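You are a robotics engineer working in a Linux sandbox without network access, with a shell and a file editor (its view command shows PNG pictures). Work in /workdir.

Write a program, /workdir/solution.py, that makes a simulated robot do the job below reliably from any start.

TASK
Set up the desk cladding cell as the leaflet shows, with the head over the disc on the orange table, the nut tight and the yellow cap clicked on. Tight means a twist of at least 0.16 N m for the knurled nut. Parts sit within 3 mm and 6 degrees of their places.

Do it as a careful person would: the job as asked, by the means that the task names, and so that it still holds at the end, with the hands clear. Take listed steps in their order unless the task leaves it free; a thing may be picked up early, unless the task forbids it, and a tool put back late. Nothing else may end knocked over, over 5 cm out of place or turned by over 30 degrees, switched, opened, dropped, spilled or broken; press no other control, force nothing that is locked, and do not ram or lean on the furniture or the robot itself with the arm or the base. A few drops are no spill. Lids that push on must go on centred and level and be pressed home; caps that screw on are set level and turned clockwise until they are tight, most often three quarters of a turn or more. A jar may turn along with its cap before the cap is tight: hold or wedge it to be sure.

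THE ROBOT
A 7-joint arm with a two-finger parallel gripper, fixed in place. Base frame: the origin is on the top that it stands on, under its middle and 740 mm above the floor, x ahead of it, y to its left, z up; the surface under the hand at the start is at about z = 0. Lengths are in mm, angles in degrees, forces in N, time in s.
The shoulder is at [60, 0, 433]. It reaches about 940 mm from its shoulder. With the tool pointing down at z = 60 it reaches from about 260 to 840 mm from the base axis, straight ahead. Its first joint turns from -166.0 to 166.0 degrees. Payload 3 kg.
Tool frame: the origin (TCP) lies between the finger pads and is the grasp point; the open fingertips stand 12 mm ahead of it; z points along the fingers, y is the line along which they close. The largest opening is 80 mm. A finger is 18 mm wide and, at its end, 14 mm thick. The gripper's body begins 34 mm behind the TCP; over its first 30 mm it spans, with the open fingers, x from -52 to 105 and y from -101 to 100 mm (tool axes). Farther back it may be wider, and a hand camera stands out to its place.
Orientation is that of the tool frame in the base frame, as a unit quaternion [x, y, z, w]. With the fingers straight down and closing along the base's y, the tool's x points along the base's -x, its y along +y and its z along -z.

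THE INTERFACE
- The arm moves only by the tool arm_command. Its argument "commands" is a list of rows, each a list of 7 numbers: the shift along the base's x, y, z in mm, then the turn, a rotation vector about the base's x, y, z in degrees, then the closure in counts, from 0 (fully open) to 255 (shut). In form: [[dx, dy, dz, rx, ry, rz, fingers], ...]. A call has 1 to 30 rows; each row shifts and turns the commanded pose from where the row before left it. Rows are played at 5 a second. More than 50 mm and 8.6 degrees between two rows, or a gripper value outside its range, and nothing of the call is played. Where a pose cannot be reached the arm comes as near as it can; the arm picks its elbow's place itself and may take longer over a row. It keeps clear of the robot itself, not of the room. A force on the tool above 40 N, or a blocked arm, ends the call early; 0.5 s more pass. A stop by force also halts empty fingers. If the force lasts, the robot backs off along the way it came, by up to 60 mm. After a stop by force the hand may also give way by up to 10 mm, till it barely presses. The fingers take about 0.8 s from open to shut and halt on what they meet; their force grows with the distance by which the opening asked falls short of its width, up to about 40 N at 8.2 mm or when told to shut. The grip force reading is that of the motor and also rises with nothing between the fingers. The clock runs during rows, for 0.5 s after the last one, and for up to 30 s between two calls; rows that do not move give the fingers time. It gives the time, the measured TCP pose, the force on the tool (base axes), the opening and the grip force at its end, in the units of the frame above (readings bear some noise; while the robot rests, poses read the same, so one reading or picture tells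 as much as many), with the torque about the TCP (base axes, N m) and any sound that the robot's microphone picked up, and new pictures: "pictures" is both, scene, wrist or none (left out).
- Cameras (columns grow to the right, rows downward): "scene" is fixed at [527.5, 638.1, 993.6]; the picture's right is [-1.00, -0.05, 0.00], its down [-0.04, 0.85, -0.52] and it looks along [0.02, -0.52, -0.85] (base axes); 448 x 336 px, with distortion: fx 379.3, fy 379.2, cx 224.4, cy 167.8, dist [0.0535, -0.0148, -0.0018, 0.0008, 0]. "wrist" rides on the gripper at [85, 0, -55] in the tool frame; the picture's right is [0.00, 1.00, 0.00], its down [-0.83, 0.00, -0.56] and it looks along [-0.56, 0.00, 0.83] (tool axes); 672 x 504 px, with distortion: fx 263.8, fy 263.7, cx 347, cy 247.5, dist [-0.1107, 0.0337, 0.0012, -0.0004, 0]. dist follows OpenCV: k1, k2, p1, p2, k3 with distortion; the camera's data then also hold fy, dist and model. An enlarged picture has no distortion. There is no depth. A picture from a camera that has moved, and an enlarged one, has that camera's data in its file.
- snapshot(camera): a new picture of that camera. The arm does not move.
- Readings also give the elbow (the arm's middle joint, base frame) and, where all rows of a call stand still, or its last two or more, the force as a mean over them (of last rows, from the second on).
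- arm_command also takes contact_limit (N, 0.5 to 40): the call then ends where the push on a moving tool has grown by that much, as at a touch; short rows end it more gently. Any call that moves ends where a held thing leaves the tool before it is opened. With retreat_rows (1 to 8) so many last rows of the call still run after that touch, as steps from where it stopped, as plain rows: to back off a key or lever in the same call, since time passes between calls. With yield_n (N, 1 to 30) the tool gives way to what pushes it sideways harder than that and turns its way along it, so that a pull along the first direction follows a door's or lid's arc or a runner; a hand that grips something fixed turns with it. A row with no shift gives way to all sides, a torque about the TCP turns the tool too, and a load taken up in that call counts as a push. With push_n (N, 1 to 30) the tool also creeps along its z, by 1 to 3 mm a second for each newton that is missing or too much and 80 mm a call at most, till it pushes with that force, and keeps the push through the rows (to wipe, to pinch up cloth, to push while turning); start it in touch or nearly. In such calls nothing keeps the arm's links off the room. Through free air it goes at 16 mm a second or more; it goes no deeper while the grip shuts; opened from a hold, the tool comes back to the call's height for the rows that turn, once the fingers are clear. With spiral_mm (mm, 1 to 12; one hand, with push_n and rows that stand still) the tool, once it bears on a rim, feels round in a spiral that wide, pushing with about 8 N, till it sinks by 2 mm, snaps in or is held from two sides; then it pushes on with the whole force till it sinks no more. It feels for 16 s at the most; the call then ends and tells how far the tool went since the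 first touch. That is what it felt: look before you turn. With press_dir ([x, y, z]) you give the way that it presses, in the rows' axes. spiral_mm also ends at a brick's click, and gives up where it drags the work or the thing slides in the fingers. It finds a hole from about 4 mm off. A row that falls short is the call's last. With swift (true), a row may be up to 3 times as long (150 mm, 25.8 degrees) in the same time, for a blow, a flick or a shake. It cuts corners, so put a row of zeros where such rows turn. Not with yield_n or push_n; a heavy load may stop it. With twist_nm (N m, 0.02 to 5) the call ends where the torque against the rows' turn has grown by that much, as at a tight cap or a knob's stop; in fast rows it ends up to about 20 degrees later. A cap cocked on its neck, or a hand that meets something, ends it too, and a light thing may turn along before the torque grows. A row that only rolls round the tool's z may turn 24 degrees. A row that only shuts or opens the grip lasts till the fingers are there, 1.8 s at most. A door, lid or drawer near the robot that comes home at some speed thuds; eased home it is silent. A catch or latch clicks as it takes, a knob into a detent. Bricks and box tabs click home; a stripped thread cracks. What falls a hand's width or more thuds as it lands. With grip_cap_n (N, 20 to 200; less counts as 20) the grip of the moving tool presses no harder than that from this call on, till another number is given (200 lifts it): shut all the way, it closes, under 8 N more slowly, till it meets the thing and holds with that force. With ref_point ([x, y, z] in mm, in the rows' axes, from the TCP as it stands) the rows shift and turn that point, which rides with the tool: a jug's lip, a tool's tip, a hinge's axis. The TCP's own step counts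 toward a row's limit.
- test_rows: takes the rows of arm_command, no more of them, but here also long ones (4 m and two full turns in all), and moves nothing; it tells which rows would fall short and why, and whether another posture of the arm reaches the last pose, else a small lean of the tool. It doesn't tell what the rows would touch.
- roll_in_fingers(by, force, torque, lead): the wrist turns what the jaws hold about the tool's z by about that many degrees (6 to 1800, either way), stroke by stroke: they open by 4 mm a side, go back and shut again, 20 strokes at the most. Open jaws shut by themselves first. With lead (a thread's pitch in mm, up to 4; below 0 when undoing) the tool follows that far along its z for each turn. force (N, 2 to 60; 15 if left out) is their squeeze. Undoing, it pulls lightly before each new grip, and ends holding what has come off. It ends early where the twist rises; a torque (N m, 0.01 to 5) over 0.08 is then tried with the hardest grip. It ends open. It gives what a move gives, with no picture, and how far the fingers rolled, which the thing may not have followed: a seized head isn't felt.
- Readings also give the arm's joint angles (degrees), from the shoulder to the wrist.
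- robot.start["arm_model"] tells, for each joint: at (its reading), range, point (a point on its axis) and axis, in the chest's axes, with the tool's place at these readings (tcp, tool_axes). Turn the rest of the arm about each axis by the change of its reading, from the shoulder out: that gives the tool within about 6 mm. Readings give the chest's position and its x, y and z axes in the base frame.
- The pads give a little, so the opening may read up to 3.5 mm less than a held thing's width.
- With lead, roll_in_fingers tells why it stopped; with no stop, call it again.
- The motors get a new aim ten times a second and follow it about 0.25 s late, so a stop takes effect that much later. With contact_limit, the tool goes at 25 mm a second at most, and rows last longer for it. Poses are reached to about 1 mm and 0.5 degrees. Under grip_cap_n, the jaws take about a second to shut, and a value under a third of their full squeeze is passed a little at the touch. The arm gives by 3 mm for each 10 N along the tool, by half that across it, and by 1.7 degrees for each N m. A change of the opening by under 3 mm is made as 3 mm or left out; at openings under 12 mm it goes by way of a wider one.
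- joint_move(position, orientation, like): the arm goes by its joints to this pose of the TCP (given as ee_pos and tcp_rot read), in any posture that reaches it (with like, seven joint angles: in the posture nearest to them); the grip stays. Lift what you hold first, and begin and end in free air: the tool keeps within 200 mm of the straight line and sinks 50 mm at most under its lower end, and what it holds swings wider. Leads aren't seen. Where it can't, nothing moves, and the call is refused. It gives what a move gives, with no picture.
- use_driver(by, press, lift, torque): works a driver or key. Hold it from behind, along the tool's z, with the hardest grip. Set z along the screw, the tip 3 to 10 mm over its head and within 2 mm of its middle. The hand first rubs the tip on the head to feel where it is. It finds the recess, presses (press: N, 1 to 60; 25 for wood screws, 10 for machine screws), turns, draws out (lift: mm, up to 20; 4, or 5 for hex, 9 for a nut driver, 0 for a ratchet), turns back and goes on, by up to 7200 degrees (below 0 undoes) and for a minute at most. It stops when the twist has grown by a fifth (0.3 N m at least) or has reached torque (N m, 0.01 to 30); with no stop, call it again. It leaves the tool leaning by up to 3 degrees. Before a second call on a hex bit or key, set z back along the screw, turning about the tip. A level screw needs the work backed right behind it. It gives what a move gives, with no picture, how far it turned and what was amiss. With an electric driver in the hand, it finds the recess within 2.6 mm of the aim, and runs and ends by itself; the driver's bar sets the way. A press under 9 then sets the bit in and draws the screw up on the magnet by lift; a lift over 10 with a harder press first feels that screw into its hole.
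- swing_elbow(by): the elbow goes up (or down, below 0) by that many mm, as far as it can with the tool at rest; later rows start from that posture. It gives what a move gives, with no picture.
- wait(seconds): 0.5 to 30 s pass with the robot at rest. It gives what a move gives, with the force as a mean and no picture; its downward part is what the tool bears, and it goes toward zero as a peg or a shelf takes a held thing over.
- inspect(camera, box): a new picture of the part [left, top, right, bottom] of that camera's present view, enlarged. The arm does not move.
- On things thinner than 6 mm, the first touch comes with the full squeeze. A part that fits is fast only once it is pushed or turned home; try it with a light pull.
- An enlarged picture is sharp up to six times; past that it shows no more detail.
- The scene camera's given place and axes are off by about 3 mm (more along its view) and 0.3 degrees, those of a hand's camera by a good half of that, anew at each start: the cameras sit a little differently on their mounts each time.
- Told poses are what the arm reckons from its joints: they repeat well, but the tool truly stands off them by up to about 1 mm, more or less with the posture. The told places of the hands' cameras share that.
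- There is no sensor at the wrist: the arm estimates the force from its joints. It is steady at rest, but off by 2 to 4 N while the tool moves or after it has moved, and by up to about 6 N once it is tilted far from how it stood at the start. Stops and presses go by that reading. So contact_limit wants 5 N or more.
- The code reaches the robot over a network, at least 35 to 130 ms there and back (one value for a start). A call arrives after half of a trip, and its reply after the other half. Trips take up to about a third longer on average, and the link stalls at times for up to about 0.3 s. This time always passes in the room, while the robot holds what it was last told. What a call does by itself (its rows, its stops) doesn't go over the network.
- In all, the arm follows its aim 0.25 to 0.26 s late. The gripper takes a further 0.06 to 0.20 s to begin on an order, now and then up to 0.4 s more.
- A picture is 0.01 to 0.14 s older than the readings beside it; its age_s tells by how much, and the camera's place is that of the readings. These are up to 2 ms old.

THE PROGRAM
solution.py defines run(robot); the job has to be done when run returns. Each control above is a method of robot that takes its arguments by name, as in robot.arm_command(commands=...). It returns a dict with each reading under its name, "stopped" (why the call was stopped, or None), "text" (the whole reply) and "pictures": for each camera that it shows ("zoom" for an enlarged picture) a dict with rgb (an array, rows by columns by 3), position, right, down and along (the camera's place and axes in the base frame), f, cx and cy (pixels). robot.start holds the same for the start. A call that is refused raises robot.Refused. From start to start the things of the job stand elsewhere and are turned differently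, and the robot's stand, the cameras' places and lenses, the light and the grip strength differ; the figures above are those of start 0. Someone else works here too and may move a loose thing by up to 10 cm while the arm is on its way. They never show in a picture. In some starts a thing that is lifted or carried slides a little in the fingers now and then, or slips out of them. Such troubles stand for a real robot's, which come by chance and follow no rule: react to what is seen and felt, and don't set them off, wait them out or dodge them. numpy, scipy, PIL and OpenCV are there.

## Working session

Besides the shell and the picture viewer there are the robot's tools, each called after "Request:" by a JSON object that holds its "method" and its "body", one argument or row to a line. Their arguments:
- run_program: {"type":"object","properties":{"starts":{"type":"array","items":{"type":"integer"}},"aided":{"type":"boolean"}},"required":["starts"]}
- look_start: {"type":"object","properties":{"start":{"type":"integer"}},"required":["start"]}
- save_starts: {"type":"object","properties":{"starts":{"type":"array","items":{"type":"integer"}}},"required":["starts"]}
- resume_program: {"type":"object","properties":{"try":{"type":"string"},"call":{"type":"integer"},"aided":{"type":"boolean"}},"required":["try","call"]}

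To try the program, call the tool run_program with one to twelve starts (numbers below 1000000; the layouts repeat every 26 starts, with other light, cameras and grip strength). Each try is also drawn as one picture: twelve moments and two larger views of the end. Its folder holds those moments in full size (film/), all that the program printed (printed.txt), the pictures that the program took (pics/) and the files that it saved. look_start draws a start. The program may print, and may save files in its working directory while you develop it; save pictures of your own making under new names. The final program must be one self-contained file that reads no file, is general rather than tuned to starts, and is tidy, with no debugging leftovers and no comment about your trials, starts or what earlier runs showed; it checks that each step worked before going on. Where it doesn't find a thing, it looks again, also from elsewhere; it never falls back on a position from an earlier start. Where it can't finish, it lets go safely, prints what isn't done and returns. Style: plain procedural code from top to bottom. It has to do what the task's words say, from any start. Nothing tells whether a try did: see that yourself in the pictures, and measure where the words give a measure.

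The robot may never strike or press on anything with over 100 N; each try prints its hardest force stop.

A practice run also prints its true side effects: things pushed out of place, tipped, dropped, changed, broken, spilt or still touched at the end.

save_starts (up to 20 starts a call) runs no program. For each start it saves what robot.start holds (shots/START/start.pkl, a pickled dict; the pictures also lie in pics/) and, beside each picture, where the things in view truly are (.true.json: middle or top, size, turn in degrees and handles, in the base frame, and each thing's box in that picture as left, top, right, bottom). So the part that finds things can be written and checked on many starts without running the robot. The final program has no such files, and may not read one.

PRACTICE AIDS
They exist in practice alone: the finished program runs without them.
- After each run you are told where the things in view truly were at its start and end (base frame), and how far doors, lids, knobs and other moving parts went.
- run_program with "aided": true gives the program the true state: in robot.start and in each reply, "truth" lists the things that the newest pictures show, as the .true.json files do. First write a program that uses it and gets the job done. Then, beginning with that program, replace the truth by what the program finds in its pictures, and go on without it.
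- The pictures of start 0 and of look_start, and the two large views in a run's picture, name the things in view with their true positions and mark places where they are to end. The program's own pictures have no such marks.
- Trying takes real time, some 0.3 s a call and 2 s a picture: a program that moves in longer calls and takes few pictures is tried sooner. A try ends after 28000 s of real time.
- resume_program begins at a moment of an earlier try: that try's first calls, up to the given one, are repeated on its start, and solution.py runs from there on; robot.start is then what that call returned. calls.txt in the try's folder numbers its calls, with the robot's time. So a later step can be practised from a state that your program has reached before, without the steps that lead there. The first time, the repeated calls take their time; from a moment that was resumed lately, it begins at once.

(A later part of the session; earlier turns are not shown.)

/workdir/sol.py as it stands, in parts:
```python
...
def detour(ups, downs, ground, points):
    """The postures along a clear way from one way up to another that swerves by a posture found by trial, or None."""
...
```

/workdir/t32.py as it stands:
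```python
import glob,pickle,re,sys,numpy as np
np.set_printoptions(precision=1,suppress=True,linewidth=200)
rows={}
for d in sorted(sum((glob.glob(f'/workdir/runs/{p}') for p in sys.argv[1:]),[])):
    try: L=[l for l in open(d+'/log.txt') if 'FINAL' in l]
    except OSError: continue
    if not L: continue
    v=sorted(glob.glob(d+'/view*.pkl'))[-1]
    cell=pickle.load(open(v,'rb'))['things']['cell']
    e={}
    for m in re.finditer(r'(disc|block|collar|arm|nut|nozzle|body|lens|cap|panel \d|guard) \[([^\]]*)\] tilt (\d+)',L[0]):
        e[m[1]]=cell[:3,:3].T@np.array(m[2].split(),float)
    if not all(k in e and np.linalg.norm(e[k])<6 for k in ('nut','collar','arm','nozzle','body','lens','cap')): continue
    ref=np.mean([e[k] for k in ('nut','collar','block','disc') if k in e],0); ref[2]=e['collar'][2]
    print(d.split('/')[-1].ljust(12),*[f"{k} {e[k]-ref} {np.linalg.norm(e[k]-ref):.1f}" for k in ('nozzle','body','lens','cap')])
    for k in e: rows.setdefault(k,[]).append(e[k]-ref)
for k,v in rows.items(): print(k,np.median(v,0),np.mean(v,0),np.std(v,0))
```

View /workdir/runs/036_start112/film.png

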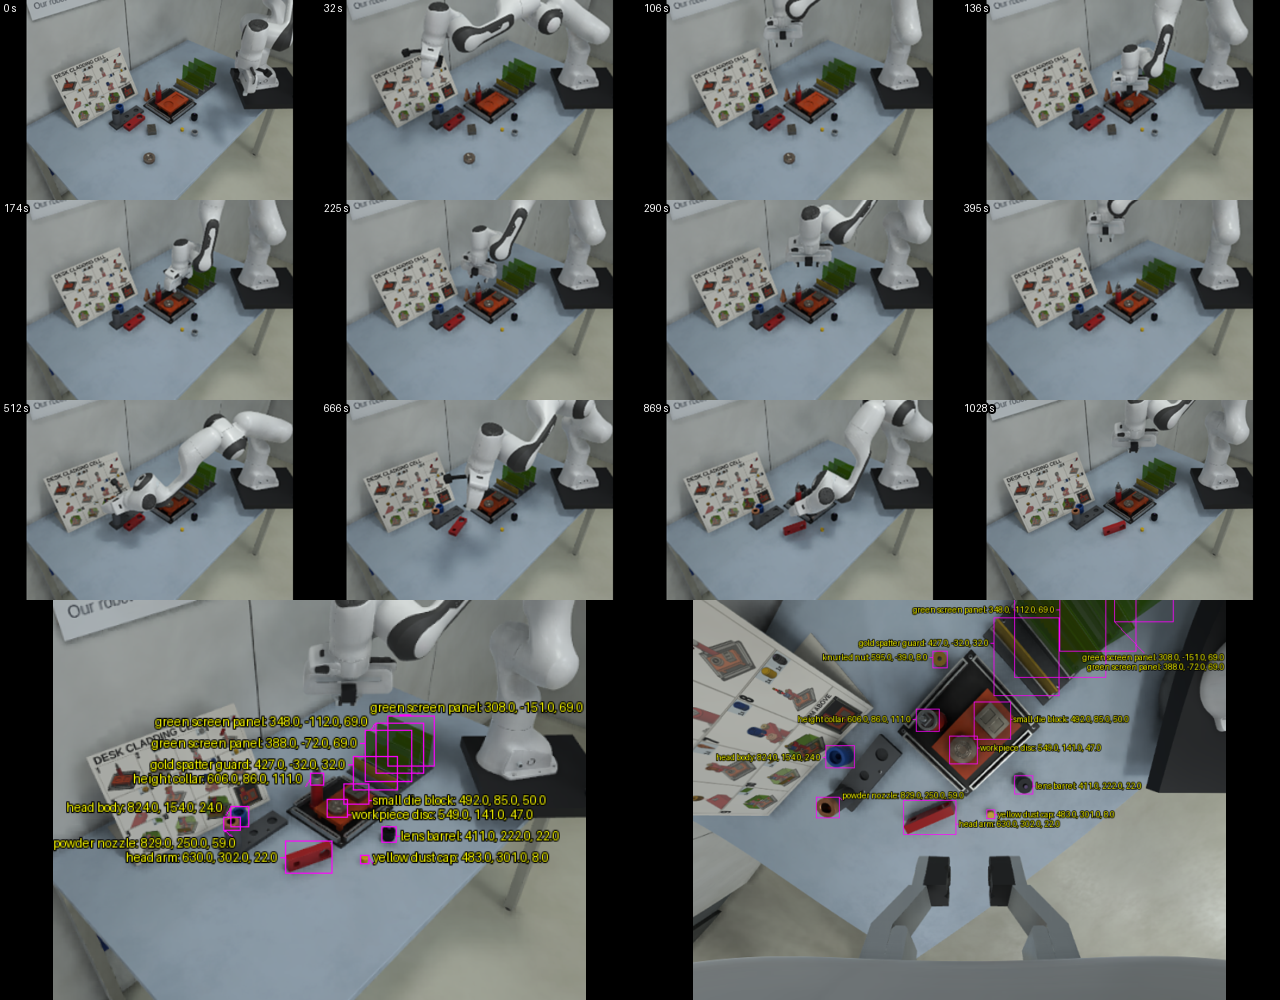

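```bash
cd /workdir && python3 lg.py '036_start112' '.' 180:260 | cut -c1-250 | head -60; echo ......; python3 lg.py '036_start112' 'plan|TROUBLE|grip|found|held' 260:1030 | cut -c1-250
```

```text
== 036_start112
183 grip collar 34 32.7 [0.6 -1.2 0.8]
188 host cell share 0.74 moved [-0.25 -0.75 0.49] [-0. 0.01 0.]
188 register cell 0.73 [-0.04 0.53 -0.05] [0.72 0.73 0.38 0.29]
188 held collar share 0.56 4 moved [1.22 -0.04 -1.57] [0. 2.34 0.] first 0.46 0.27 TRUE-EST [0.2 0.1 -0.] tilt 1/2.2
192 host cell share 0.77 moved [-0.04 0.05 -0.02] [-0.01 -0. -0.05]
192 register cell 0.7 [-0.03 0.77 -0.18] [0.7 0.7 0.4 0.28]
192 held collar share 0.59 1 moved [-0.12 0.05 0.12] [0.02 0.07 -0.] first 0.59 0.59 TRUE-EST [-0.2 -1. 0.3] tilt 1/0.0
205 short [-0.01 0.07 -1.85] [2.7 0.2 0.3]
205 short [-0.01 0.07 -1.85] [2.7 0.2 0.3]
205 short [-0.01 0.07 -1.85] [2.7 0.2 0.3]
205 short [-0.01 0.07 -1.85] [2.7 0.2 0.3]
208 cocked 0.0 [0. -0.02 0.]
208 part collar share 0.86 0.89 moved [0.36 0.61 -0.61] [0.03 0.02 0.]
208 seated collar 0.71 0.03 TRUE-EST [0.9 0.8 0.4] tilt 0/0.0
208 push nozzle [677.6 39.48 58.89] [722.9 47.47 58.89] tight [10. 40. 90. -0.26 -19. -21.67 78. 26.3] [0.46 0.33]
230 cocked -0.0 [0.01 -0. -0.]
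230 part nozzle share 0.67 0.68 moved [0.33 -0.24 -0.57] [0.26 -0.13 -0.01]
236 . [710.4 45.7 59.3] stopped in row 2: the force on the tool passed its limit at 40 N (the readings are from after the stop)
236 TROUBLE the arm stopped 13 mm short: stopped in row 2: the force on the tool passed its limit at 40 N (the readings are from after the stop)
......
== 036_start112
298 found nozzle [693.2 51.66 43.07] TRUE-EST [0.8 0.3 -0.1] tilt 180/179.8
380 found nozzle [661.34 -25.9 43.07] unseen
380 plan nozzle to None stopover cost 13.79 2.93 1.13 grip [0. 0. 60.] leans [50 28] askew [0 0] drop 0.0
406 grip nozzle 32.0 31.9 [-0.8 1.4 0.]
411 . [661.5 -28.3 158.9] heard: thud thud stopped: the held thing left the tool
411 TROUBLE the nozzle slipped in the fingers
456 found nozzle [755.11 -39.62 16.34] TRUE-EST [-0.1 -0.4 -0.3] tilt 81/81.3
456 plan nozzle to holder final cost 4.87 0.8 4.08 grip [0. 0. 85.] leans [21 60] askew [0 0] drop 2.69
497 grip nozzle 41.8 41.0 [1.9 -1.6 -1.1]
506 held nozzle share 0.64 1 moved [-1.87 0.01 0.25] [0. -2.04 0.01] first 0.64 0.67 TRUE-EST [7.9 -6.4 2.9] tilt 12/2.2
509 held nozzle share 0.66 1 moved [-0.4 0.02 -0.37] [0. -0.78 0.] first 0.66 0.69 TRUE-EST [7.9 -6.8 3.9] tilt 14/1.0
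528 . [823.5 256.8 116.4] the tool went since the first touch: [-1.8 3.0 -58.6] stopped in row 5: it sank and bears again or is held from two sides
533 . [823.4 256.5 116.2] the tool went since the first touch: [-0.2 -0.3 -0.2] stopped in row 5: it sank and bears again or is held from two sides
533 TROUBLE the nozzle does not go in
535 held nozzle share 0.59 1 moved [0.38 0.02 -0.35] [0. -0.18 0.01] first 0.59 0.62 TRUE-EST [5.4 -5.4 2.3] tilt 10/1.2
535 plan nozzle to holder final cost 6.66 0.0 6.66 grip [2.07 -0.06 87.2] leans [18 63] askew [0 0] drop 0.32
548 held nozzle share 0.63 1 moved [-0.04 0.02 -0.06] [0. -0.06 0.] first 0.63 0.66 TRUE-EST [5.8 -4.7 2.1] tilt 11/0.2
552 held nozzle share 0.65 4 moved [6.1 -0. 8.5] [-0.01 15.45 -0.01] first 0.52 0.12 TRUE-EST [-1.7 2.1 1.3] tilt 11/15.2
552 TROUBLE the nozzle has slid in the fingers
556 held nozzle share 0.6 1 moved [-0.32 0. 0.05] [0. -0.23 0.] first 0.6 0.63 TRUE-EST [-2.1 2. 0.9] tilt 11/15.0
556 plan nozzle to holder stopover cost 6.95 0.0 2.31 grip [0.58 -0.07 87.66] leans [33 48] askew [0 0] drop 0.45
572 held nozzle share 0.54 4 moved [-1.03 0.07 -2.42] [-0.04 -4.18 -0.05] first 0.35 0.22 TRUE-EST [-0.3 0.9 0.9] tilt 4/4.1
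572 TROUBLE the nozzle has slid in the fingers
575 held nozzle share 0.53 4 moved [0.03 0.02 0.07] [-0.05 0.02 -0.07] first 0.53 0.53 TRUE-EST [-0.4 0.1 0.7] tilt 4/4.1
575 plan nozzle to holder stopover cost 7.61 0.0 2.98 grip [1.35 -0.04 86.84] leans [29 52] askew [0 0] drop 1.26
590 held nozzle share 0.56 1 moved [-0.02 0.03 -0.07] [-0.02 -0.02 -0.03] first 0.56 0.56 TRUE-EST [-0.4 0.8 1.2] tilt 1/0.1
593 held nozzle share 0.53 4 moved [0.07 0.04 0.07] [-0.03 0.1 -0.04] first 0.53 0.55 TRUE-EST [-0.7 0.2 1.5] tilt 1/0.0
613 plan arm to None stopover cost 9.0 0.0 0.0 grip [0. -57.9 13.] leans [0 0] askew [0 0] drop 0.0
645 grip arm 8.2 7.6 [0.5 0.8 -1.3]
648 . [689.6 235.6 58.7] stopped: the held thing left the tool
648 TROUBLE the arm slipped in the fingers
671 plan arm to cell final cost 1.6 0.0 0.0 grip [0. -30. 13.] leans [0 0] askew [0 0] drop 0.0
687 grip arm 44.0 44.1 [0.2 -0.2 1.8]
691 . [650.0 195.8 172.7] heard: thud stopped: the held thing left the tool
691 TROUBLE the arm slipped in the fingers
739 found arm [665.52 225.95 22.02] TRUE-EST [0.5 0. -0.] tilt 90/90.0
831 found arm [627.09 301.49 22.4] TRUE-EST [-0.1 -0.5 -0.4] tilt 90/91.4
831 plan arm to None stopover cost 16.67 1.85 5.82 grip [0. -57.9 13.] leans [39 25] askew [0 0] drop 0.0
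868 TROUBLE something is in the way of the fingers at the arm
869 plan arm to None stopover cost 16.82 0.74 7.08 grip [0. -57.9 13.] leans [20 45] askew [0 0] drop 0.0
889 TROUBLE something is in the way of the fingers at the arm
890 plan arm to None stopover cost 17.14 0.26 7.88 grip [0. -57.9 13.] leans [10 55] askew [0 0] drop 0.0
908 TROUBLE something is in the way of the fingers at the arm
910 plan arm to None stopover cost 17.15 2.75 5.4 grip [0. -57.9 13.] leans [50 15] askew [1 0] drop 0.0
929 TROUBLE something is in the way of the fingers at the arm
931 plan arm to None stopover cost 17.27 1.21 7.07 grip [0. -57.9 13.] leans [21 45] askew [-1 0] drop 0.0
951 TROUBLE something is in the way of the fingers at the arm
953 plan arm to None stopover cost 17.37 1.98 6.39 grip [0. -57.9 13.] leans [30 35] askew [0 0] drop 0.0
969 TROUBLE something is in the way of the fingers at the arm
971 plan arm to None stopover cost 17.7 0.55 8.14 grip [0. -57.9 13.] leans [10 55] askew [0 0] drop 0.0
988 TROUBLE something is in the way of the fingers at the arm
990 plan arm to None stopover cost 19.27 4.46 5.82 grip [0. -57.9 13.] leans [40 25] askew [0 0] drop 0.0
1006 TROUBLE something is in the way of the fingers at the arm
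1008 plan arm to None stopover cost 19.31 3.24 7.08 grip [0. -57.9 13.] leans [20 45] askew [0 0] drop 0.0
1022 TROUBLE something is in the way of the fingers at the arm
```

```bash
cd /workdir && python3 lg.py '036_*' 'seated (panel|guard)|TROUBLE the (panel|guard)|at seat' | cut -c1-200 | grep -v "^== " | grep -B2 -A0 TROUBLE | head -70; python3 t56.py '036_*' 2>&1 | tail -20; python3 t32.py '036_*' | tail -30
```

```text
945 at seat guard plate [0.75 0.74 0.76 0.74] [-0.6 -0.01 -0.03] [1.42 -0.06 0.02]
945 seated guard 0.6 1.42 TRUE-EST [0.6 0.5 -0.2] tilt 0/1.4
683 TROUBLE the panel 1 has slid in the fingers
736 at seat panel 1 plate [0.51 0.65 0.65 0.57] [0.45 -2.44 -0.17] [2.85 0.32 -0.52]
736 seated panel 1 2.49 2.91 TRUE-EST [0.2 -1. 0.2] tilt 3/2.9
736 TROUBLE the panel 1 does not sit right
--
1003 at seat panel 3 plate [0.69 0.69 0.64 0.62] [0.33 -0.92 -1.45] [-0.41 -0.03 -0.06]
1003 seated panel 3 0.98 0.42 TRUE-EST [0.9 0.8 2.7] tilt 0/0.4
1051 TROUBLE the guard slipped in the fingers
622 TROUBLE the panel 1 has slid in the fingers
--
864 at seat panel 3 plate [0.56 0.68 0.63 0.67] [0.9 -4.23 -1.79] [3.6 0.34 -0.28]
864 seated panel 3 4.33 3.63 TRUE-EST [0.9 -0.1 2.3] tilt 3/3.6
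864 TROUBLE the panel 3 does not sit right
--
746 at seat panel 2 plate [0.75 0.75 0.74 0.75] [-0.02 0.58 -0.71] [0.14 -0.1 0.06]
746 seated panel 2 0.58 0.18 TRUE-EST [1.2 0.9 0.9] tilt 0/0.2
801 TROUBLE the guard does not go in
--
906 at seat panel 3 plate [0.38 0.59 0.46 0.6] [0.62 -2.88 -0.13] [3.27 0.15 -0.06]
906 seated panel 3 2.95 3.28 TRUE-EST [1.1 0.2 0.7] tilt 3/3.3
906 TROUBLE the panel 3 does not sit right
--
959 at seat panel 3 plate [0.52 0.73 0.74 0.7] [0.84 -4.15 -0.64] [2.83 0.15 -0.43]
959 seated panel 3 4.24 2.87 TRUE-EST [0.5 0.1 0.8] tilt 3/2.8
959 TROUBLE the panel 3 does not sit right
--
697 at seat panel 1 plate [0.21 0.72 0.65 0.72] [0.51 3.05 -1.03] [-2.63 0.59 -0.35]
697 seated panel 1 3.1 2.71 TRUE-EST [0.7 -0.1 1.] tilt 3/2.7
697 TROUBLE the panel 1 does not sit right
--
632 at seat panel 1 plate [0.5 0.73 0.73 0.73] [0.19 2.25 -0.44] [-2.67 -0.03 -0.07]
632 seated panel 1 2.26 2.68 TRUE-EST [0.7 0.9 1.1] tilt 3/2.7
632 TROUBLE the panel 1 does not sit right
687 at seat panel 1 plate [0.49 0.72 0.58 0.72] [-0.48 1.89 -0.4] [-2.26 -0. -0.03]
687 seated panel 1 1.95 2.26 TRUE-EST [-0. 0.7 0.6] tilt 2/2.3
687 TROUBLE the panel 1 does not sit right
032_start107  44 lean 0 toolx [-1. -0.] z -0.68 cell: first [0.35 0.48] last [0.35 0.48] tool: first [-0.35  0.48] last [-0.35  0.48]
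032_start108  44 lean 0 toolx [1. 0.] z 5.62 cell: first [0.59 0.11] last [-1.22 -0.4 ] tool: first [ 0.59 -0.11] last [-1.22  0.4 ]
032_start109  56 lean 1 toolx [-0. -1.] z 6.24 cell: first [-1.15 -0.04] last [0.26 0.13] tool: first [0.05 1.15] last [-0.13 -0.26]
032_start110  44 lean 0 toolx [ 1. -0.] z 0.16 cell: first [-0.45  0.4 ] last [-0.45  0.4 ] tool: first [-0.45 -0.4 ] last [-0.45 -0.4 ]
032_start111  44 lean 10 toolx [-1. -0.] z 4.1 cell: first [-0.21 -0.15] last [ 0.99 -0.6 ] tool: first [ 0.21 -0.15] last [-0.97 -0.6 ]
032_start111  44 lean 0 toolx [-1.  0.] z 5.2 cell: first [-0.38 -0.07] last [1.93 0.23] tool: first [ 0.38 -0.07] last [-1.93  0.24]
036_start112  44 lean 0 toolx [ 1. -0.] z -0.13 cell: first [0.04 0.18] last [0.04 0.18] tool: first [ 0.04 -0.18] last [ 0.04 -0.18]
036_start114  44 lean 0 toolx [-1. -0.] z -0.36 cell: first [ 0.79 -0.37] last [ 0.79 -0.37] tool: first [-0.79 -0.37] last [-0.79 -0.37]
036_start118  56 lean 0 toolx [-0. -1.] z 0.15 cell: first [-0.32  0.34] last [-0.32  0.34] tool: first [-0.34  0.33] last [-0.34  0.33]
036_start121  44 lean 0 toolx [-1.  0.] z 4.95 cell: first [-0.03  0.37] last [ 0.18 -0.38] tool: first [0.03 0.37] last [-0.18 -0.38]
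036_start123  56 lean 0 toolx [ 0. -1.] z -0.18 cell: first [0.48 0.22] last [0.48 0.22] tool: first [-0.22 -0.48] last [-0.22 -0.48]
036_start124  44 lean 10 toolx [-1.  0.] z 5.9 cell: first [-0.26  0.06] last [-0.08  0.59] tool: first [0.26 0.06] last [0.08 0.59]
036_start125  56 lean 0 toolx [ 0. -1.] z -0.08 cell: first [-0.1   0.03] last [-0.1   0.03] tool: first [-0.03  0.1 ] last [-0.03  0.1 ]
036_start126  56 lean 0 toolx [0. 1.] z 4.83 cell: first [ 0.7  -0.02] last [ 0.   -0.21] tool: first [-0.02  0.7 ] last [-0.21  0.  ]
036_start127  56 lean 0 toolx [-0. -1.] z 0.05 cell: first [ 0.02 -0.51] last [ 0.02 -0.51] tool: first [ 0.51 -0.02] last [ 0.51 -0.02]
036_start128  56 lean 1 toolx [ 0. -1.] z -0.22 cell: first [0.59 0.06] last [0.59 0.06] tool: first [-0.06 -0.59] last [-0.06 -0.59]
036_start129  56 lean 0 toolx [ 0. -1.] z 5.5 cell: first [0.37 0.46] last [ 0.24 -0.24] tool: first [-0.46 -0.38] last [ 0.24 -0.24]
036_start130  56 lean 10 toolx [-0. -1.] z 5.94 cell: first [-0.55 -0.07] last [0.53 0.36] tool: first [0.07 0.55] last [-0.36 -0.53]
0 [ 0.    0.21  0.09  0.21  0.09 -0.26 -0.15 -0.26 -0.15] [0.   0.36 0.36 0.36 0.36 0.3  0.36 0.3  0.36]
1 [ 1.   -0.04  0.05  0.19 -0.07  0.11  0.02 -0.63  0.01] [0.   0.46 0.33 0.82 0.59 0.34 0.44 0.7  0.37]
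036_start114 nozzle [ 1.2 -1.1 -2. ] 2.6 body [ 0.2 -1.  -2. ] 2.2 lens [ 0.2 -2.  -2. ] 2.8 cap [-0.8 -2.1 -1. ] 2.5
036_start118 nozzle [ 1. -0. -2.] 2.2 body [ 0.3 -0.6 -2. ] 2.1 lens [-0.4 -1.3 -2. ] 2.4 cap [-1.1 -0.7 -1. ] 1.7
036_start121 nozzle [ 1.1  1.  -1. ] 1.8 body [ 0.1  0.1 -1. ] 1.0 lens [ 0.1  1.1 -2. ] 2.3 cap [-0.9  1.  -1. ] 1.7
036_start123 nozzle [ 1. -0. -2.] 2.2 body [ 0.  -0.9 -2. ] 2.2 lens [-1.   0.1 -2. ] 2.2 cap [-1.  0. -1.] 1.4
036_start124 nozzle [ 1.1 -0.9 -2. ] 2.4 body [ 0.1 -1.8 -2. ] 2.7 lens [-0.9 -1.8 -2. ] 2.8 cap [-1.9 -1.9 -1. ] 2.9
036_start125 nozzle [ 0.7 -1.1 -2. ] 2.4 body [-1.3 -0.  -2. ] 2.4 lens [-2.3 -0.  -2. ] 3.0 cap [-2.3 -0.1 -1. ] 2.5
036_start127 nozzle [ 0.   0.4 -2. ] 2.0 body [-0.6 -0.2 -2. ] 2.1 lens [-0.7 -0.2 -2. ] 2.1 cap [-1.4  0.4 -1. ] 1.8
036_start128 nozzle [ 0.9 -0.1 -2. ] 2.2 body [-0.5 -0.  -2. ] 2.1 lens [-1.2  0.7 -2. ] 2.4 cap [-1.2  0.6 -1. ] 1.7
036_start129 nozzle [ 1.4  0.8 -1. ] 1.9 body [-0.1  0.8 -1. ] 1.3 lens [-1.5  0.9 -2. ] 2.7 cap [-2.2  1.5 -1. ] 2.8
036_start130 nozzle [ 0.6  0.6 -2. ] 2.2 body [-0.1  0.  -2. ] 2.0 lens [-0.8  0.7 -2. ] 2.3 cap [-1.5 -0.1 -1. ] 1.8
disc [ 0.1  0.  -0. ] [ 0.1  0.1 -0. ] [0.3 0.2 0. ]
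block [ 0.1  0.  -0. ] [ 0.1 -0.  -0. ] [0.3 0.1 0. ]
collar [-0.1 -0.   0. ] [-0.2 -0.1  0. ] [0.4 0.2 0. ]
arm [ 0. -0. -1.] [-0.1 -0.1 -1. ] [0.4 0.3 0. ]
nut [-0.1 -0.   0.5] [-0.1 -0.   0.5] [0.2 0.1 0. ]
nozzle [ 1. -0. -2.] [ 0.9 -0.  -1.8] [0.4 0.7 0.4]
body [-0.  -0.1 -2. ] [-0.2 -0.4 -1.8] [0.5 0.7 0.4]
lens [-0.9  0.  -2. ] [-0.8 -0.2 -2. ] [0.7 1.1 0. ]
cap [-1.3 -0.1 -1. ] [-1.4 -0.1 -1. ] [0.5 1.1 0. ]
panel 1 [ 0.3 -0.   0.5] [0.2 0.  0.5] [0.7 0.3 0. ]
panel 2 [-0.1 -0.1  0.5] [-0.5 -0.2  0.5] [1.2 0.5 0. ]
panel 3 [ 0.4 -0.   0.5] [0.4 0.1 0.5] [0.7 0.3 0. ]
guard [-0.  -0.9  0. ] [25.1  2.2 -3.2] [75.3  9.1  9.6]
```

View /workdir/runs/036_start118/film.png

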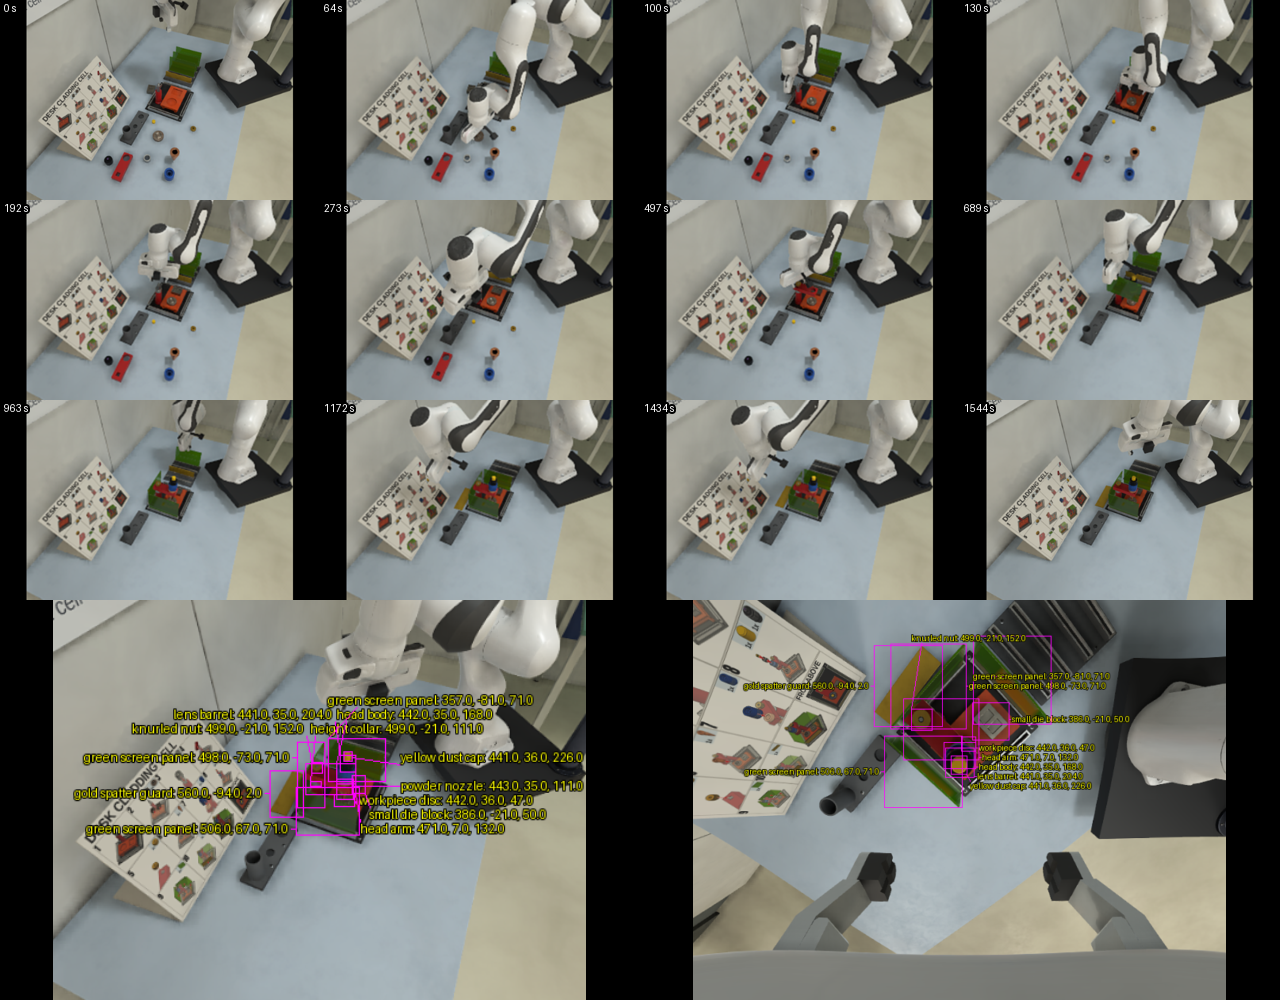

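```bash
cd /workdir && python3 lg.py '036_start118' '.' 1003:1110 | cut -c1-250 | head -40; cat t54.py; ls runs/036_start118 | head -30; cat src/05_debug.py
```

```text
== 036_start118
1003 host plate share 0.53 moved [-0.05 0.29 -1.01] [-0.15 0.01 0.05]
1003 register plate 0.53 [-0.45 -0.17 -0.68] [0.53 0.51 0.24 0.39]
1003 at seat panel 3 plate [0.69 0.69 0.64 0.62] [0.33 -0.92 -1.45] [-0.41 -0.03 -0.06]
1003 seated panel 3 0.98 0.42 TRUE-EST [0.9 0.8 2.7] tilt 0/0.4
1003 plan guard to plate final cost 3.67 0.66 2.21 grip [20. 0. 34.] leans [0 0] askew [0 0] drop 0.0
1021 climbing
1027 part guard share 0.53 0.8 moved [1.28 1.29 -0.] [0.35 -0.35 0.]
1030 part guard share 0.52 0.67 moved [-0.01 -0. 0.] [0.02 -0.02 -0.04]
1033 grip guard 4 3.7 [0.2 -0.7 1.8]
1034 climbing
1051 . [458.5 -139.6 215.5] stopped: the held thing left the tool
1051 TROUBLE the guard slipped in the fingers
1055 posture off [-13. 0. 13. -0. 0. 0. -0.]
1055 patch guard [568.99 -85.51 25.] 7838.06
1062 closer guard [568.99 -85.51 25.] views 146 3 [(0.77 298) (0.77 297) (0.78 298) (0.78 298)]
1062 found guard [571.61 -77.23 3.36] TRUE-EST [0.4 -0.8 -1.4] tilt 90/88.2
1062 TROUBLE there is no way to take the guard
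1095 patch guard [567.54 -87.6 25.] 8057.48
1101 closer guard [567.54 -87.6 25.] views 150 3 [(0.75 265) (0.75 265) (0.75 265) (0.75 265)]
1101 found guard [571.75 -77.92 3.53] TRUE-EST [0.3 -0.1 -1.5] tilt 90/86.9
1101 TROUBLE there is no way to take the guard
from vw import *
run=sys.argv[1]; run_begin(run); ks=list(map(int,sys.argv[2].split(',')))
views=[load_view(run,k) for k in ks]; S.things.pop('guard',None); S.held=None
for n in sys.argv[3:]: S.things.pop(n)
spot=patch_of('guard',uncovered(views[0],FIXED+SHEETS),25,1200)
T=S.things['guard']=max([search_guard(views,spot) for _ in range(2)],key=lambda r:r.surplus).T
print('in cell',unapply(S.cell,apply(T,middle(SHAPES['guard']))),'robot',unapply(S.cell,S.shoulder))
ground=height_map(['guard']); H,W,C=grasps('guard'); stands,_=stances('guard',Seat(None,T,20,0),False)
tools=(stands[:,None]@H[W>10]).reshape(-1,4,4); hs=np.tile(H[W>10],(len(stands),1,1)); ok=tools[:,2,2]<-.42; tools,hs=tools[ok],hs[ok]
jaws=np.concatenate([skin(fingers(52+r),3) for r in (1,JAW_ROOM)]); a=headroom(ground.tight,tools,jaws); b=headroom(ground.tight,tools,skin(HAND,7))-3; j,e=postures(tools,ground,70)
for k in np.flatnonzero(a>0): print(apply(hs[k],PAD*Z).round(),round(angle(-Z,tools[k,:3,2])),tools[k,:3,3].round(),'cam',tools[k,2,0].round(1),'jaws',a[k].round(1),'hand',b[k].round(),'effort',e[k].round(1))
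t=time.time(); print(plan('guard',SEATS['guard']) is not None, time.time()-t); print(list(corridors(apply(T,skin(SHAPES['guard'],5)),ground))); print(plan_push('guard') is not None)
calls.txt
film
film.png
log.txt
pics
printed.txt
solution.py
things.pkl
view001.pkl
view002.pkl
view003.pkl
view004.pkl
view005.pkl
view006.pkl
view007.pkl
view008.pkl
view009.pkl
view010.pkl
view011.pkl
view012.pkl
view013.pkl
view014.pkl
view015.pkl
view016.pkl
view017.pkl
view018.pkl
view019.pkl
view020.pkl
view021.pkl
view022.pkl
# ---- debugging aids, left out of the final build
import os, pickle, time, sys
np.set_printoptions(precision=2, suppress=True, linewidth=220)
DBG = SimpleNamespace(file=None, t0=time.time(), truth={}, sim=0, n=0, quiet=False, colour=False, save=True)
def log(*a):
    if DBG.quiet: return
    if DBG.file is None: DBG.file = open("log.txt", "w")
    print(f"[{DBG.sim:.0f}s {time.time()-DBG.t0:.0f}r]", *[round(float(x), 2) if isinstance(x, (float, np.floating)) else x for x in a], file=DBG.file, flush=True)
def dbg_reply(r):
    DBG.sim = r["time"]; DBG.n += 1
    odd = [l for l in r["text"].split("\n") if l.split(":")[0] not in ("time", "ee_pos", "tcp_rot", "force", "moment", "opening", "grip_force", "joint angles", "elbow", "chest position", "chest axes", "joints allow a turn about the tool's z of", "mean force", "stops so far")]
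    log("   .", r["ee_pos"], "F", r["force"], "op", r["opening"], r["grip_force"], "q", np.round(r["joint angles"]).astype(int), *odd)
    seen = {}; DBG.latest = r.get("truth", [])
    for t in r.get("truth", []):
        k = t["name"]; seen[k] = seen.get(k, 0) + 1; k += str(seen[k])
        old = DBG.truth.get(k)
        if old and "panel" not in k and (np.linalg.norm(np.subtract(old["centre"], t["centre"])) > 1.5 or abs(old["tilt"] - t["tilt"]) > 1):
            log("      truth", t["name"], t["centre"], "yaw", t["yaw"], "tilt", t["tilt"])
        DBG.truth[k] = t
def dump(name, what):
    pickle.dump(what, open(name + ".pkl", "wb"))


def dbg_view(view):
    if DBG.quiet or not DBG.save: return
    DBG.views = getattr(DBG, "views", 0) + 1
    d = {k: v for k, v in vars(view).items() if k != "soft"}
    d["rgb"] = cv2.imencode(".png", d["rgb"])[1]
    dump(f"view{DBG.views:03d}", dict(view=d, things=dict(S.things), held=S.held, in_hand=getattr(S, "in_hand", None), opening=S.opening, mount_error=S.mount_error, seated={k: tuple(v) for k, v in S.seated.items()}))
    log("      view", DBG.views)


TRUE_NAMES = dict(disc="workpiece", block="die", collar="collar", arm="head arm", nut="nut", nozzle="nozzle", body="body", lens="lens", cap="dust", guard="guard")
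def dbg_true(name, T):
    c = apply(T, middle(SHAPES[name]))
    ts = [t for t in getattr(DBG, "latest", []) if TRUE_NAMES.get(name, "panel") in t["name"]]
    if not ts: return "unseen"
    t = min(ts, key=lambda t: np.linalg.norm(t["centre"] - c))
    return f"TRUE-EST {np.round(t['centre'] - c, 1)} tilt {t['tilt']}/{angle(T[:3, 2], Z):.1f}"
def dbg_final():
    seen = []
    for cam in "scene", "wrist":
        S.robot.snapshot(camera=cam); note(S.robot.wait(seconds=0.5)); seen += DBG.latest
    DBG.latest, ideal, out = seen, dict(S.things), []
    for name, seat in SEATS.items():
        ideal[name] = ideal[seat.host] @ seat.at
        out.append(name + " " + dbg_true(name, ideal[name]).replace("TRUE-EST ", "").split("/")[0])
    log("FINAL", "; ".join(out))
```

```bash
cd /workdir
python3 t54.py 036_start118 144,145,146 2>&1 | tail -40 | cut -c1-1500; cat vw.py
```

```text
[0s 0r] patch guard [567.77 -82.78  25.  ] 8079.55
[0s 2r]    cand guard [572.63 -80.01   9.75] [571.61 -77.22   0.48] normal [ 0.03 -0.01  1.  ] 0.77 298
[0s 3r]    cand guard [572.32 -80.48   9.59] [571.6  -77.23   0.49] normal [-0.03  0.01 -1.  ] 0.77 298
in cell [149.41  49.12   0.48] robot [-267.35 -257.49  433.1 ]
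False 13.177510738372803
[(0, np.int64(40), np.float64(6.862316314746295)), (225, np.int64(100), np.float64(4.201306847827738)), (230, np.int64(40), np.float64(3.1268248389734765)), (230, np.int64(70), np.float64(6.037313512708266)), (230, np.int64(100), np.float64(9.74014151945407)), (235, np.int64(40), np.float64(5.286010213296386)), (235, np.int64(70), np.float64(9.374316167871434)), (235, np.int64(100), np.float64(13.924053192346271)), (240, np.int64(40), np.float64(7.1142806001210275)), (240, np.int64(70), np.float64(11.904995049108031)), (240, np.int64(100), np.float64(17.14199331793118)), (245, np.int64(40), np.float64(8.586304887685664)), (245, np.int64(70), np.float64(13.845222070548225)), (245, np.int64(100), np.float64(19.80068088073908)), (250, np.int64(40), np.float64(9.744760700417494)), (250, np.int64(70), np.float64(15.371781198521326)), (250, np.int64(100), np.float64(21.76683327449652)), (255, np.int64(40), np.float64(10.644634372806479)), (255, np.int64(70), np.float64(16.37253471545661)), (255, np.int64(100), np.float64(22.869450613925864)), (260, np.int64(40), np.float64(11.322576747772565)), (260, np.int64(70), np.float64(16.7741005112309)), (260, np.int64(100), np.float64(22.885320736196476)), (265, np.int64(40), np.float64(11.803228230629742)), (265, np.int64(70), np.float64(16.5532300342157)), (265, np.int64(100), np.float64(21.66412345508931)), (270, np.int64(40), np.float64(12.098777679775218)), (270, np.int64(70), np.float64(15.694620142711855)), (275, np.int64(40), np.flo
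Traceback (most recent call last):
  File "/workdir/t54.py", line 12, in <module>
    t=time.time(); print(plan('guard',SEATS['guard']) is not None, time.time()-t); print(list(corridors(apply(T,skin(SHAPES['guard'],5)),ground))); print(plan_push('guard') is not None)
                                                                                                                                                          ~~~~~~~~~^^^^^^^^^
  File "/workdir/sol.py", line 1352, in plan_push
    front = low[low @ way > (low @ way).max() - 3].mean(0)
                            ~~~~~~~~~~~~~~~^^
ValueError: zero-size array to reduction operation maximum which has no identity
from off import *
# usage: vw.py run out scale n1 n2 ... : draws the model over saved views
def load_view(run,k):
    d=pickle.load(open(f'runs/{run}/view{k:03d}.pkl','rb')); v=d['view']; v['rgb']=cv2.imdecode(v['rgb'],1); v=unslim(v)
    S.things=d['things']; S.held=d['held']; S.in_hand=d['in_hand']; S.opening=d['opening']; S.mount_error=d['mount_error']; S.seated={k:Seat(*s) for k,s in d['seated'].items()}
    S.seated={k:next((o for o in list(SEATS.values())+IN_RACK+[IN_TUBE] if o.host==s.host and np.allclose(o.at,s.at)),s) for k,s in S.seated.items()}
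    S.tool=getattr(v,'tool',None)
    if S.held: v.in_front[S.held]=SHAPES[S.held],v.tool@S.in_hand; S.things[S.held]=v.tool@S.in_hand
    return v
if __name__=='__main__':
    run=sys.argv[1]; run_begin(run); ims=[]
    for k in sys.argv[2:]:
        v=load_view(run,int(k)); ims.append(cv2.resize(draw(v,S.things if "+" not in k else {}),(672,504)))
    ims+=[ims[0]*0]*(len(ims)%2)
    cv2.imwrite('tmp/m.png',np.vstack([np.hstack(ims[i:i+2]) for i in range(0,len(ims),2)])); print(ims[0].shape)
```

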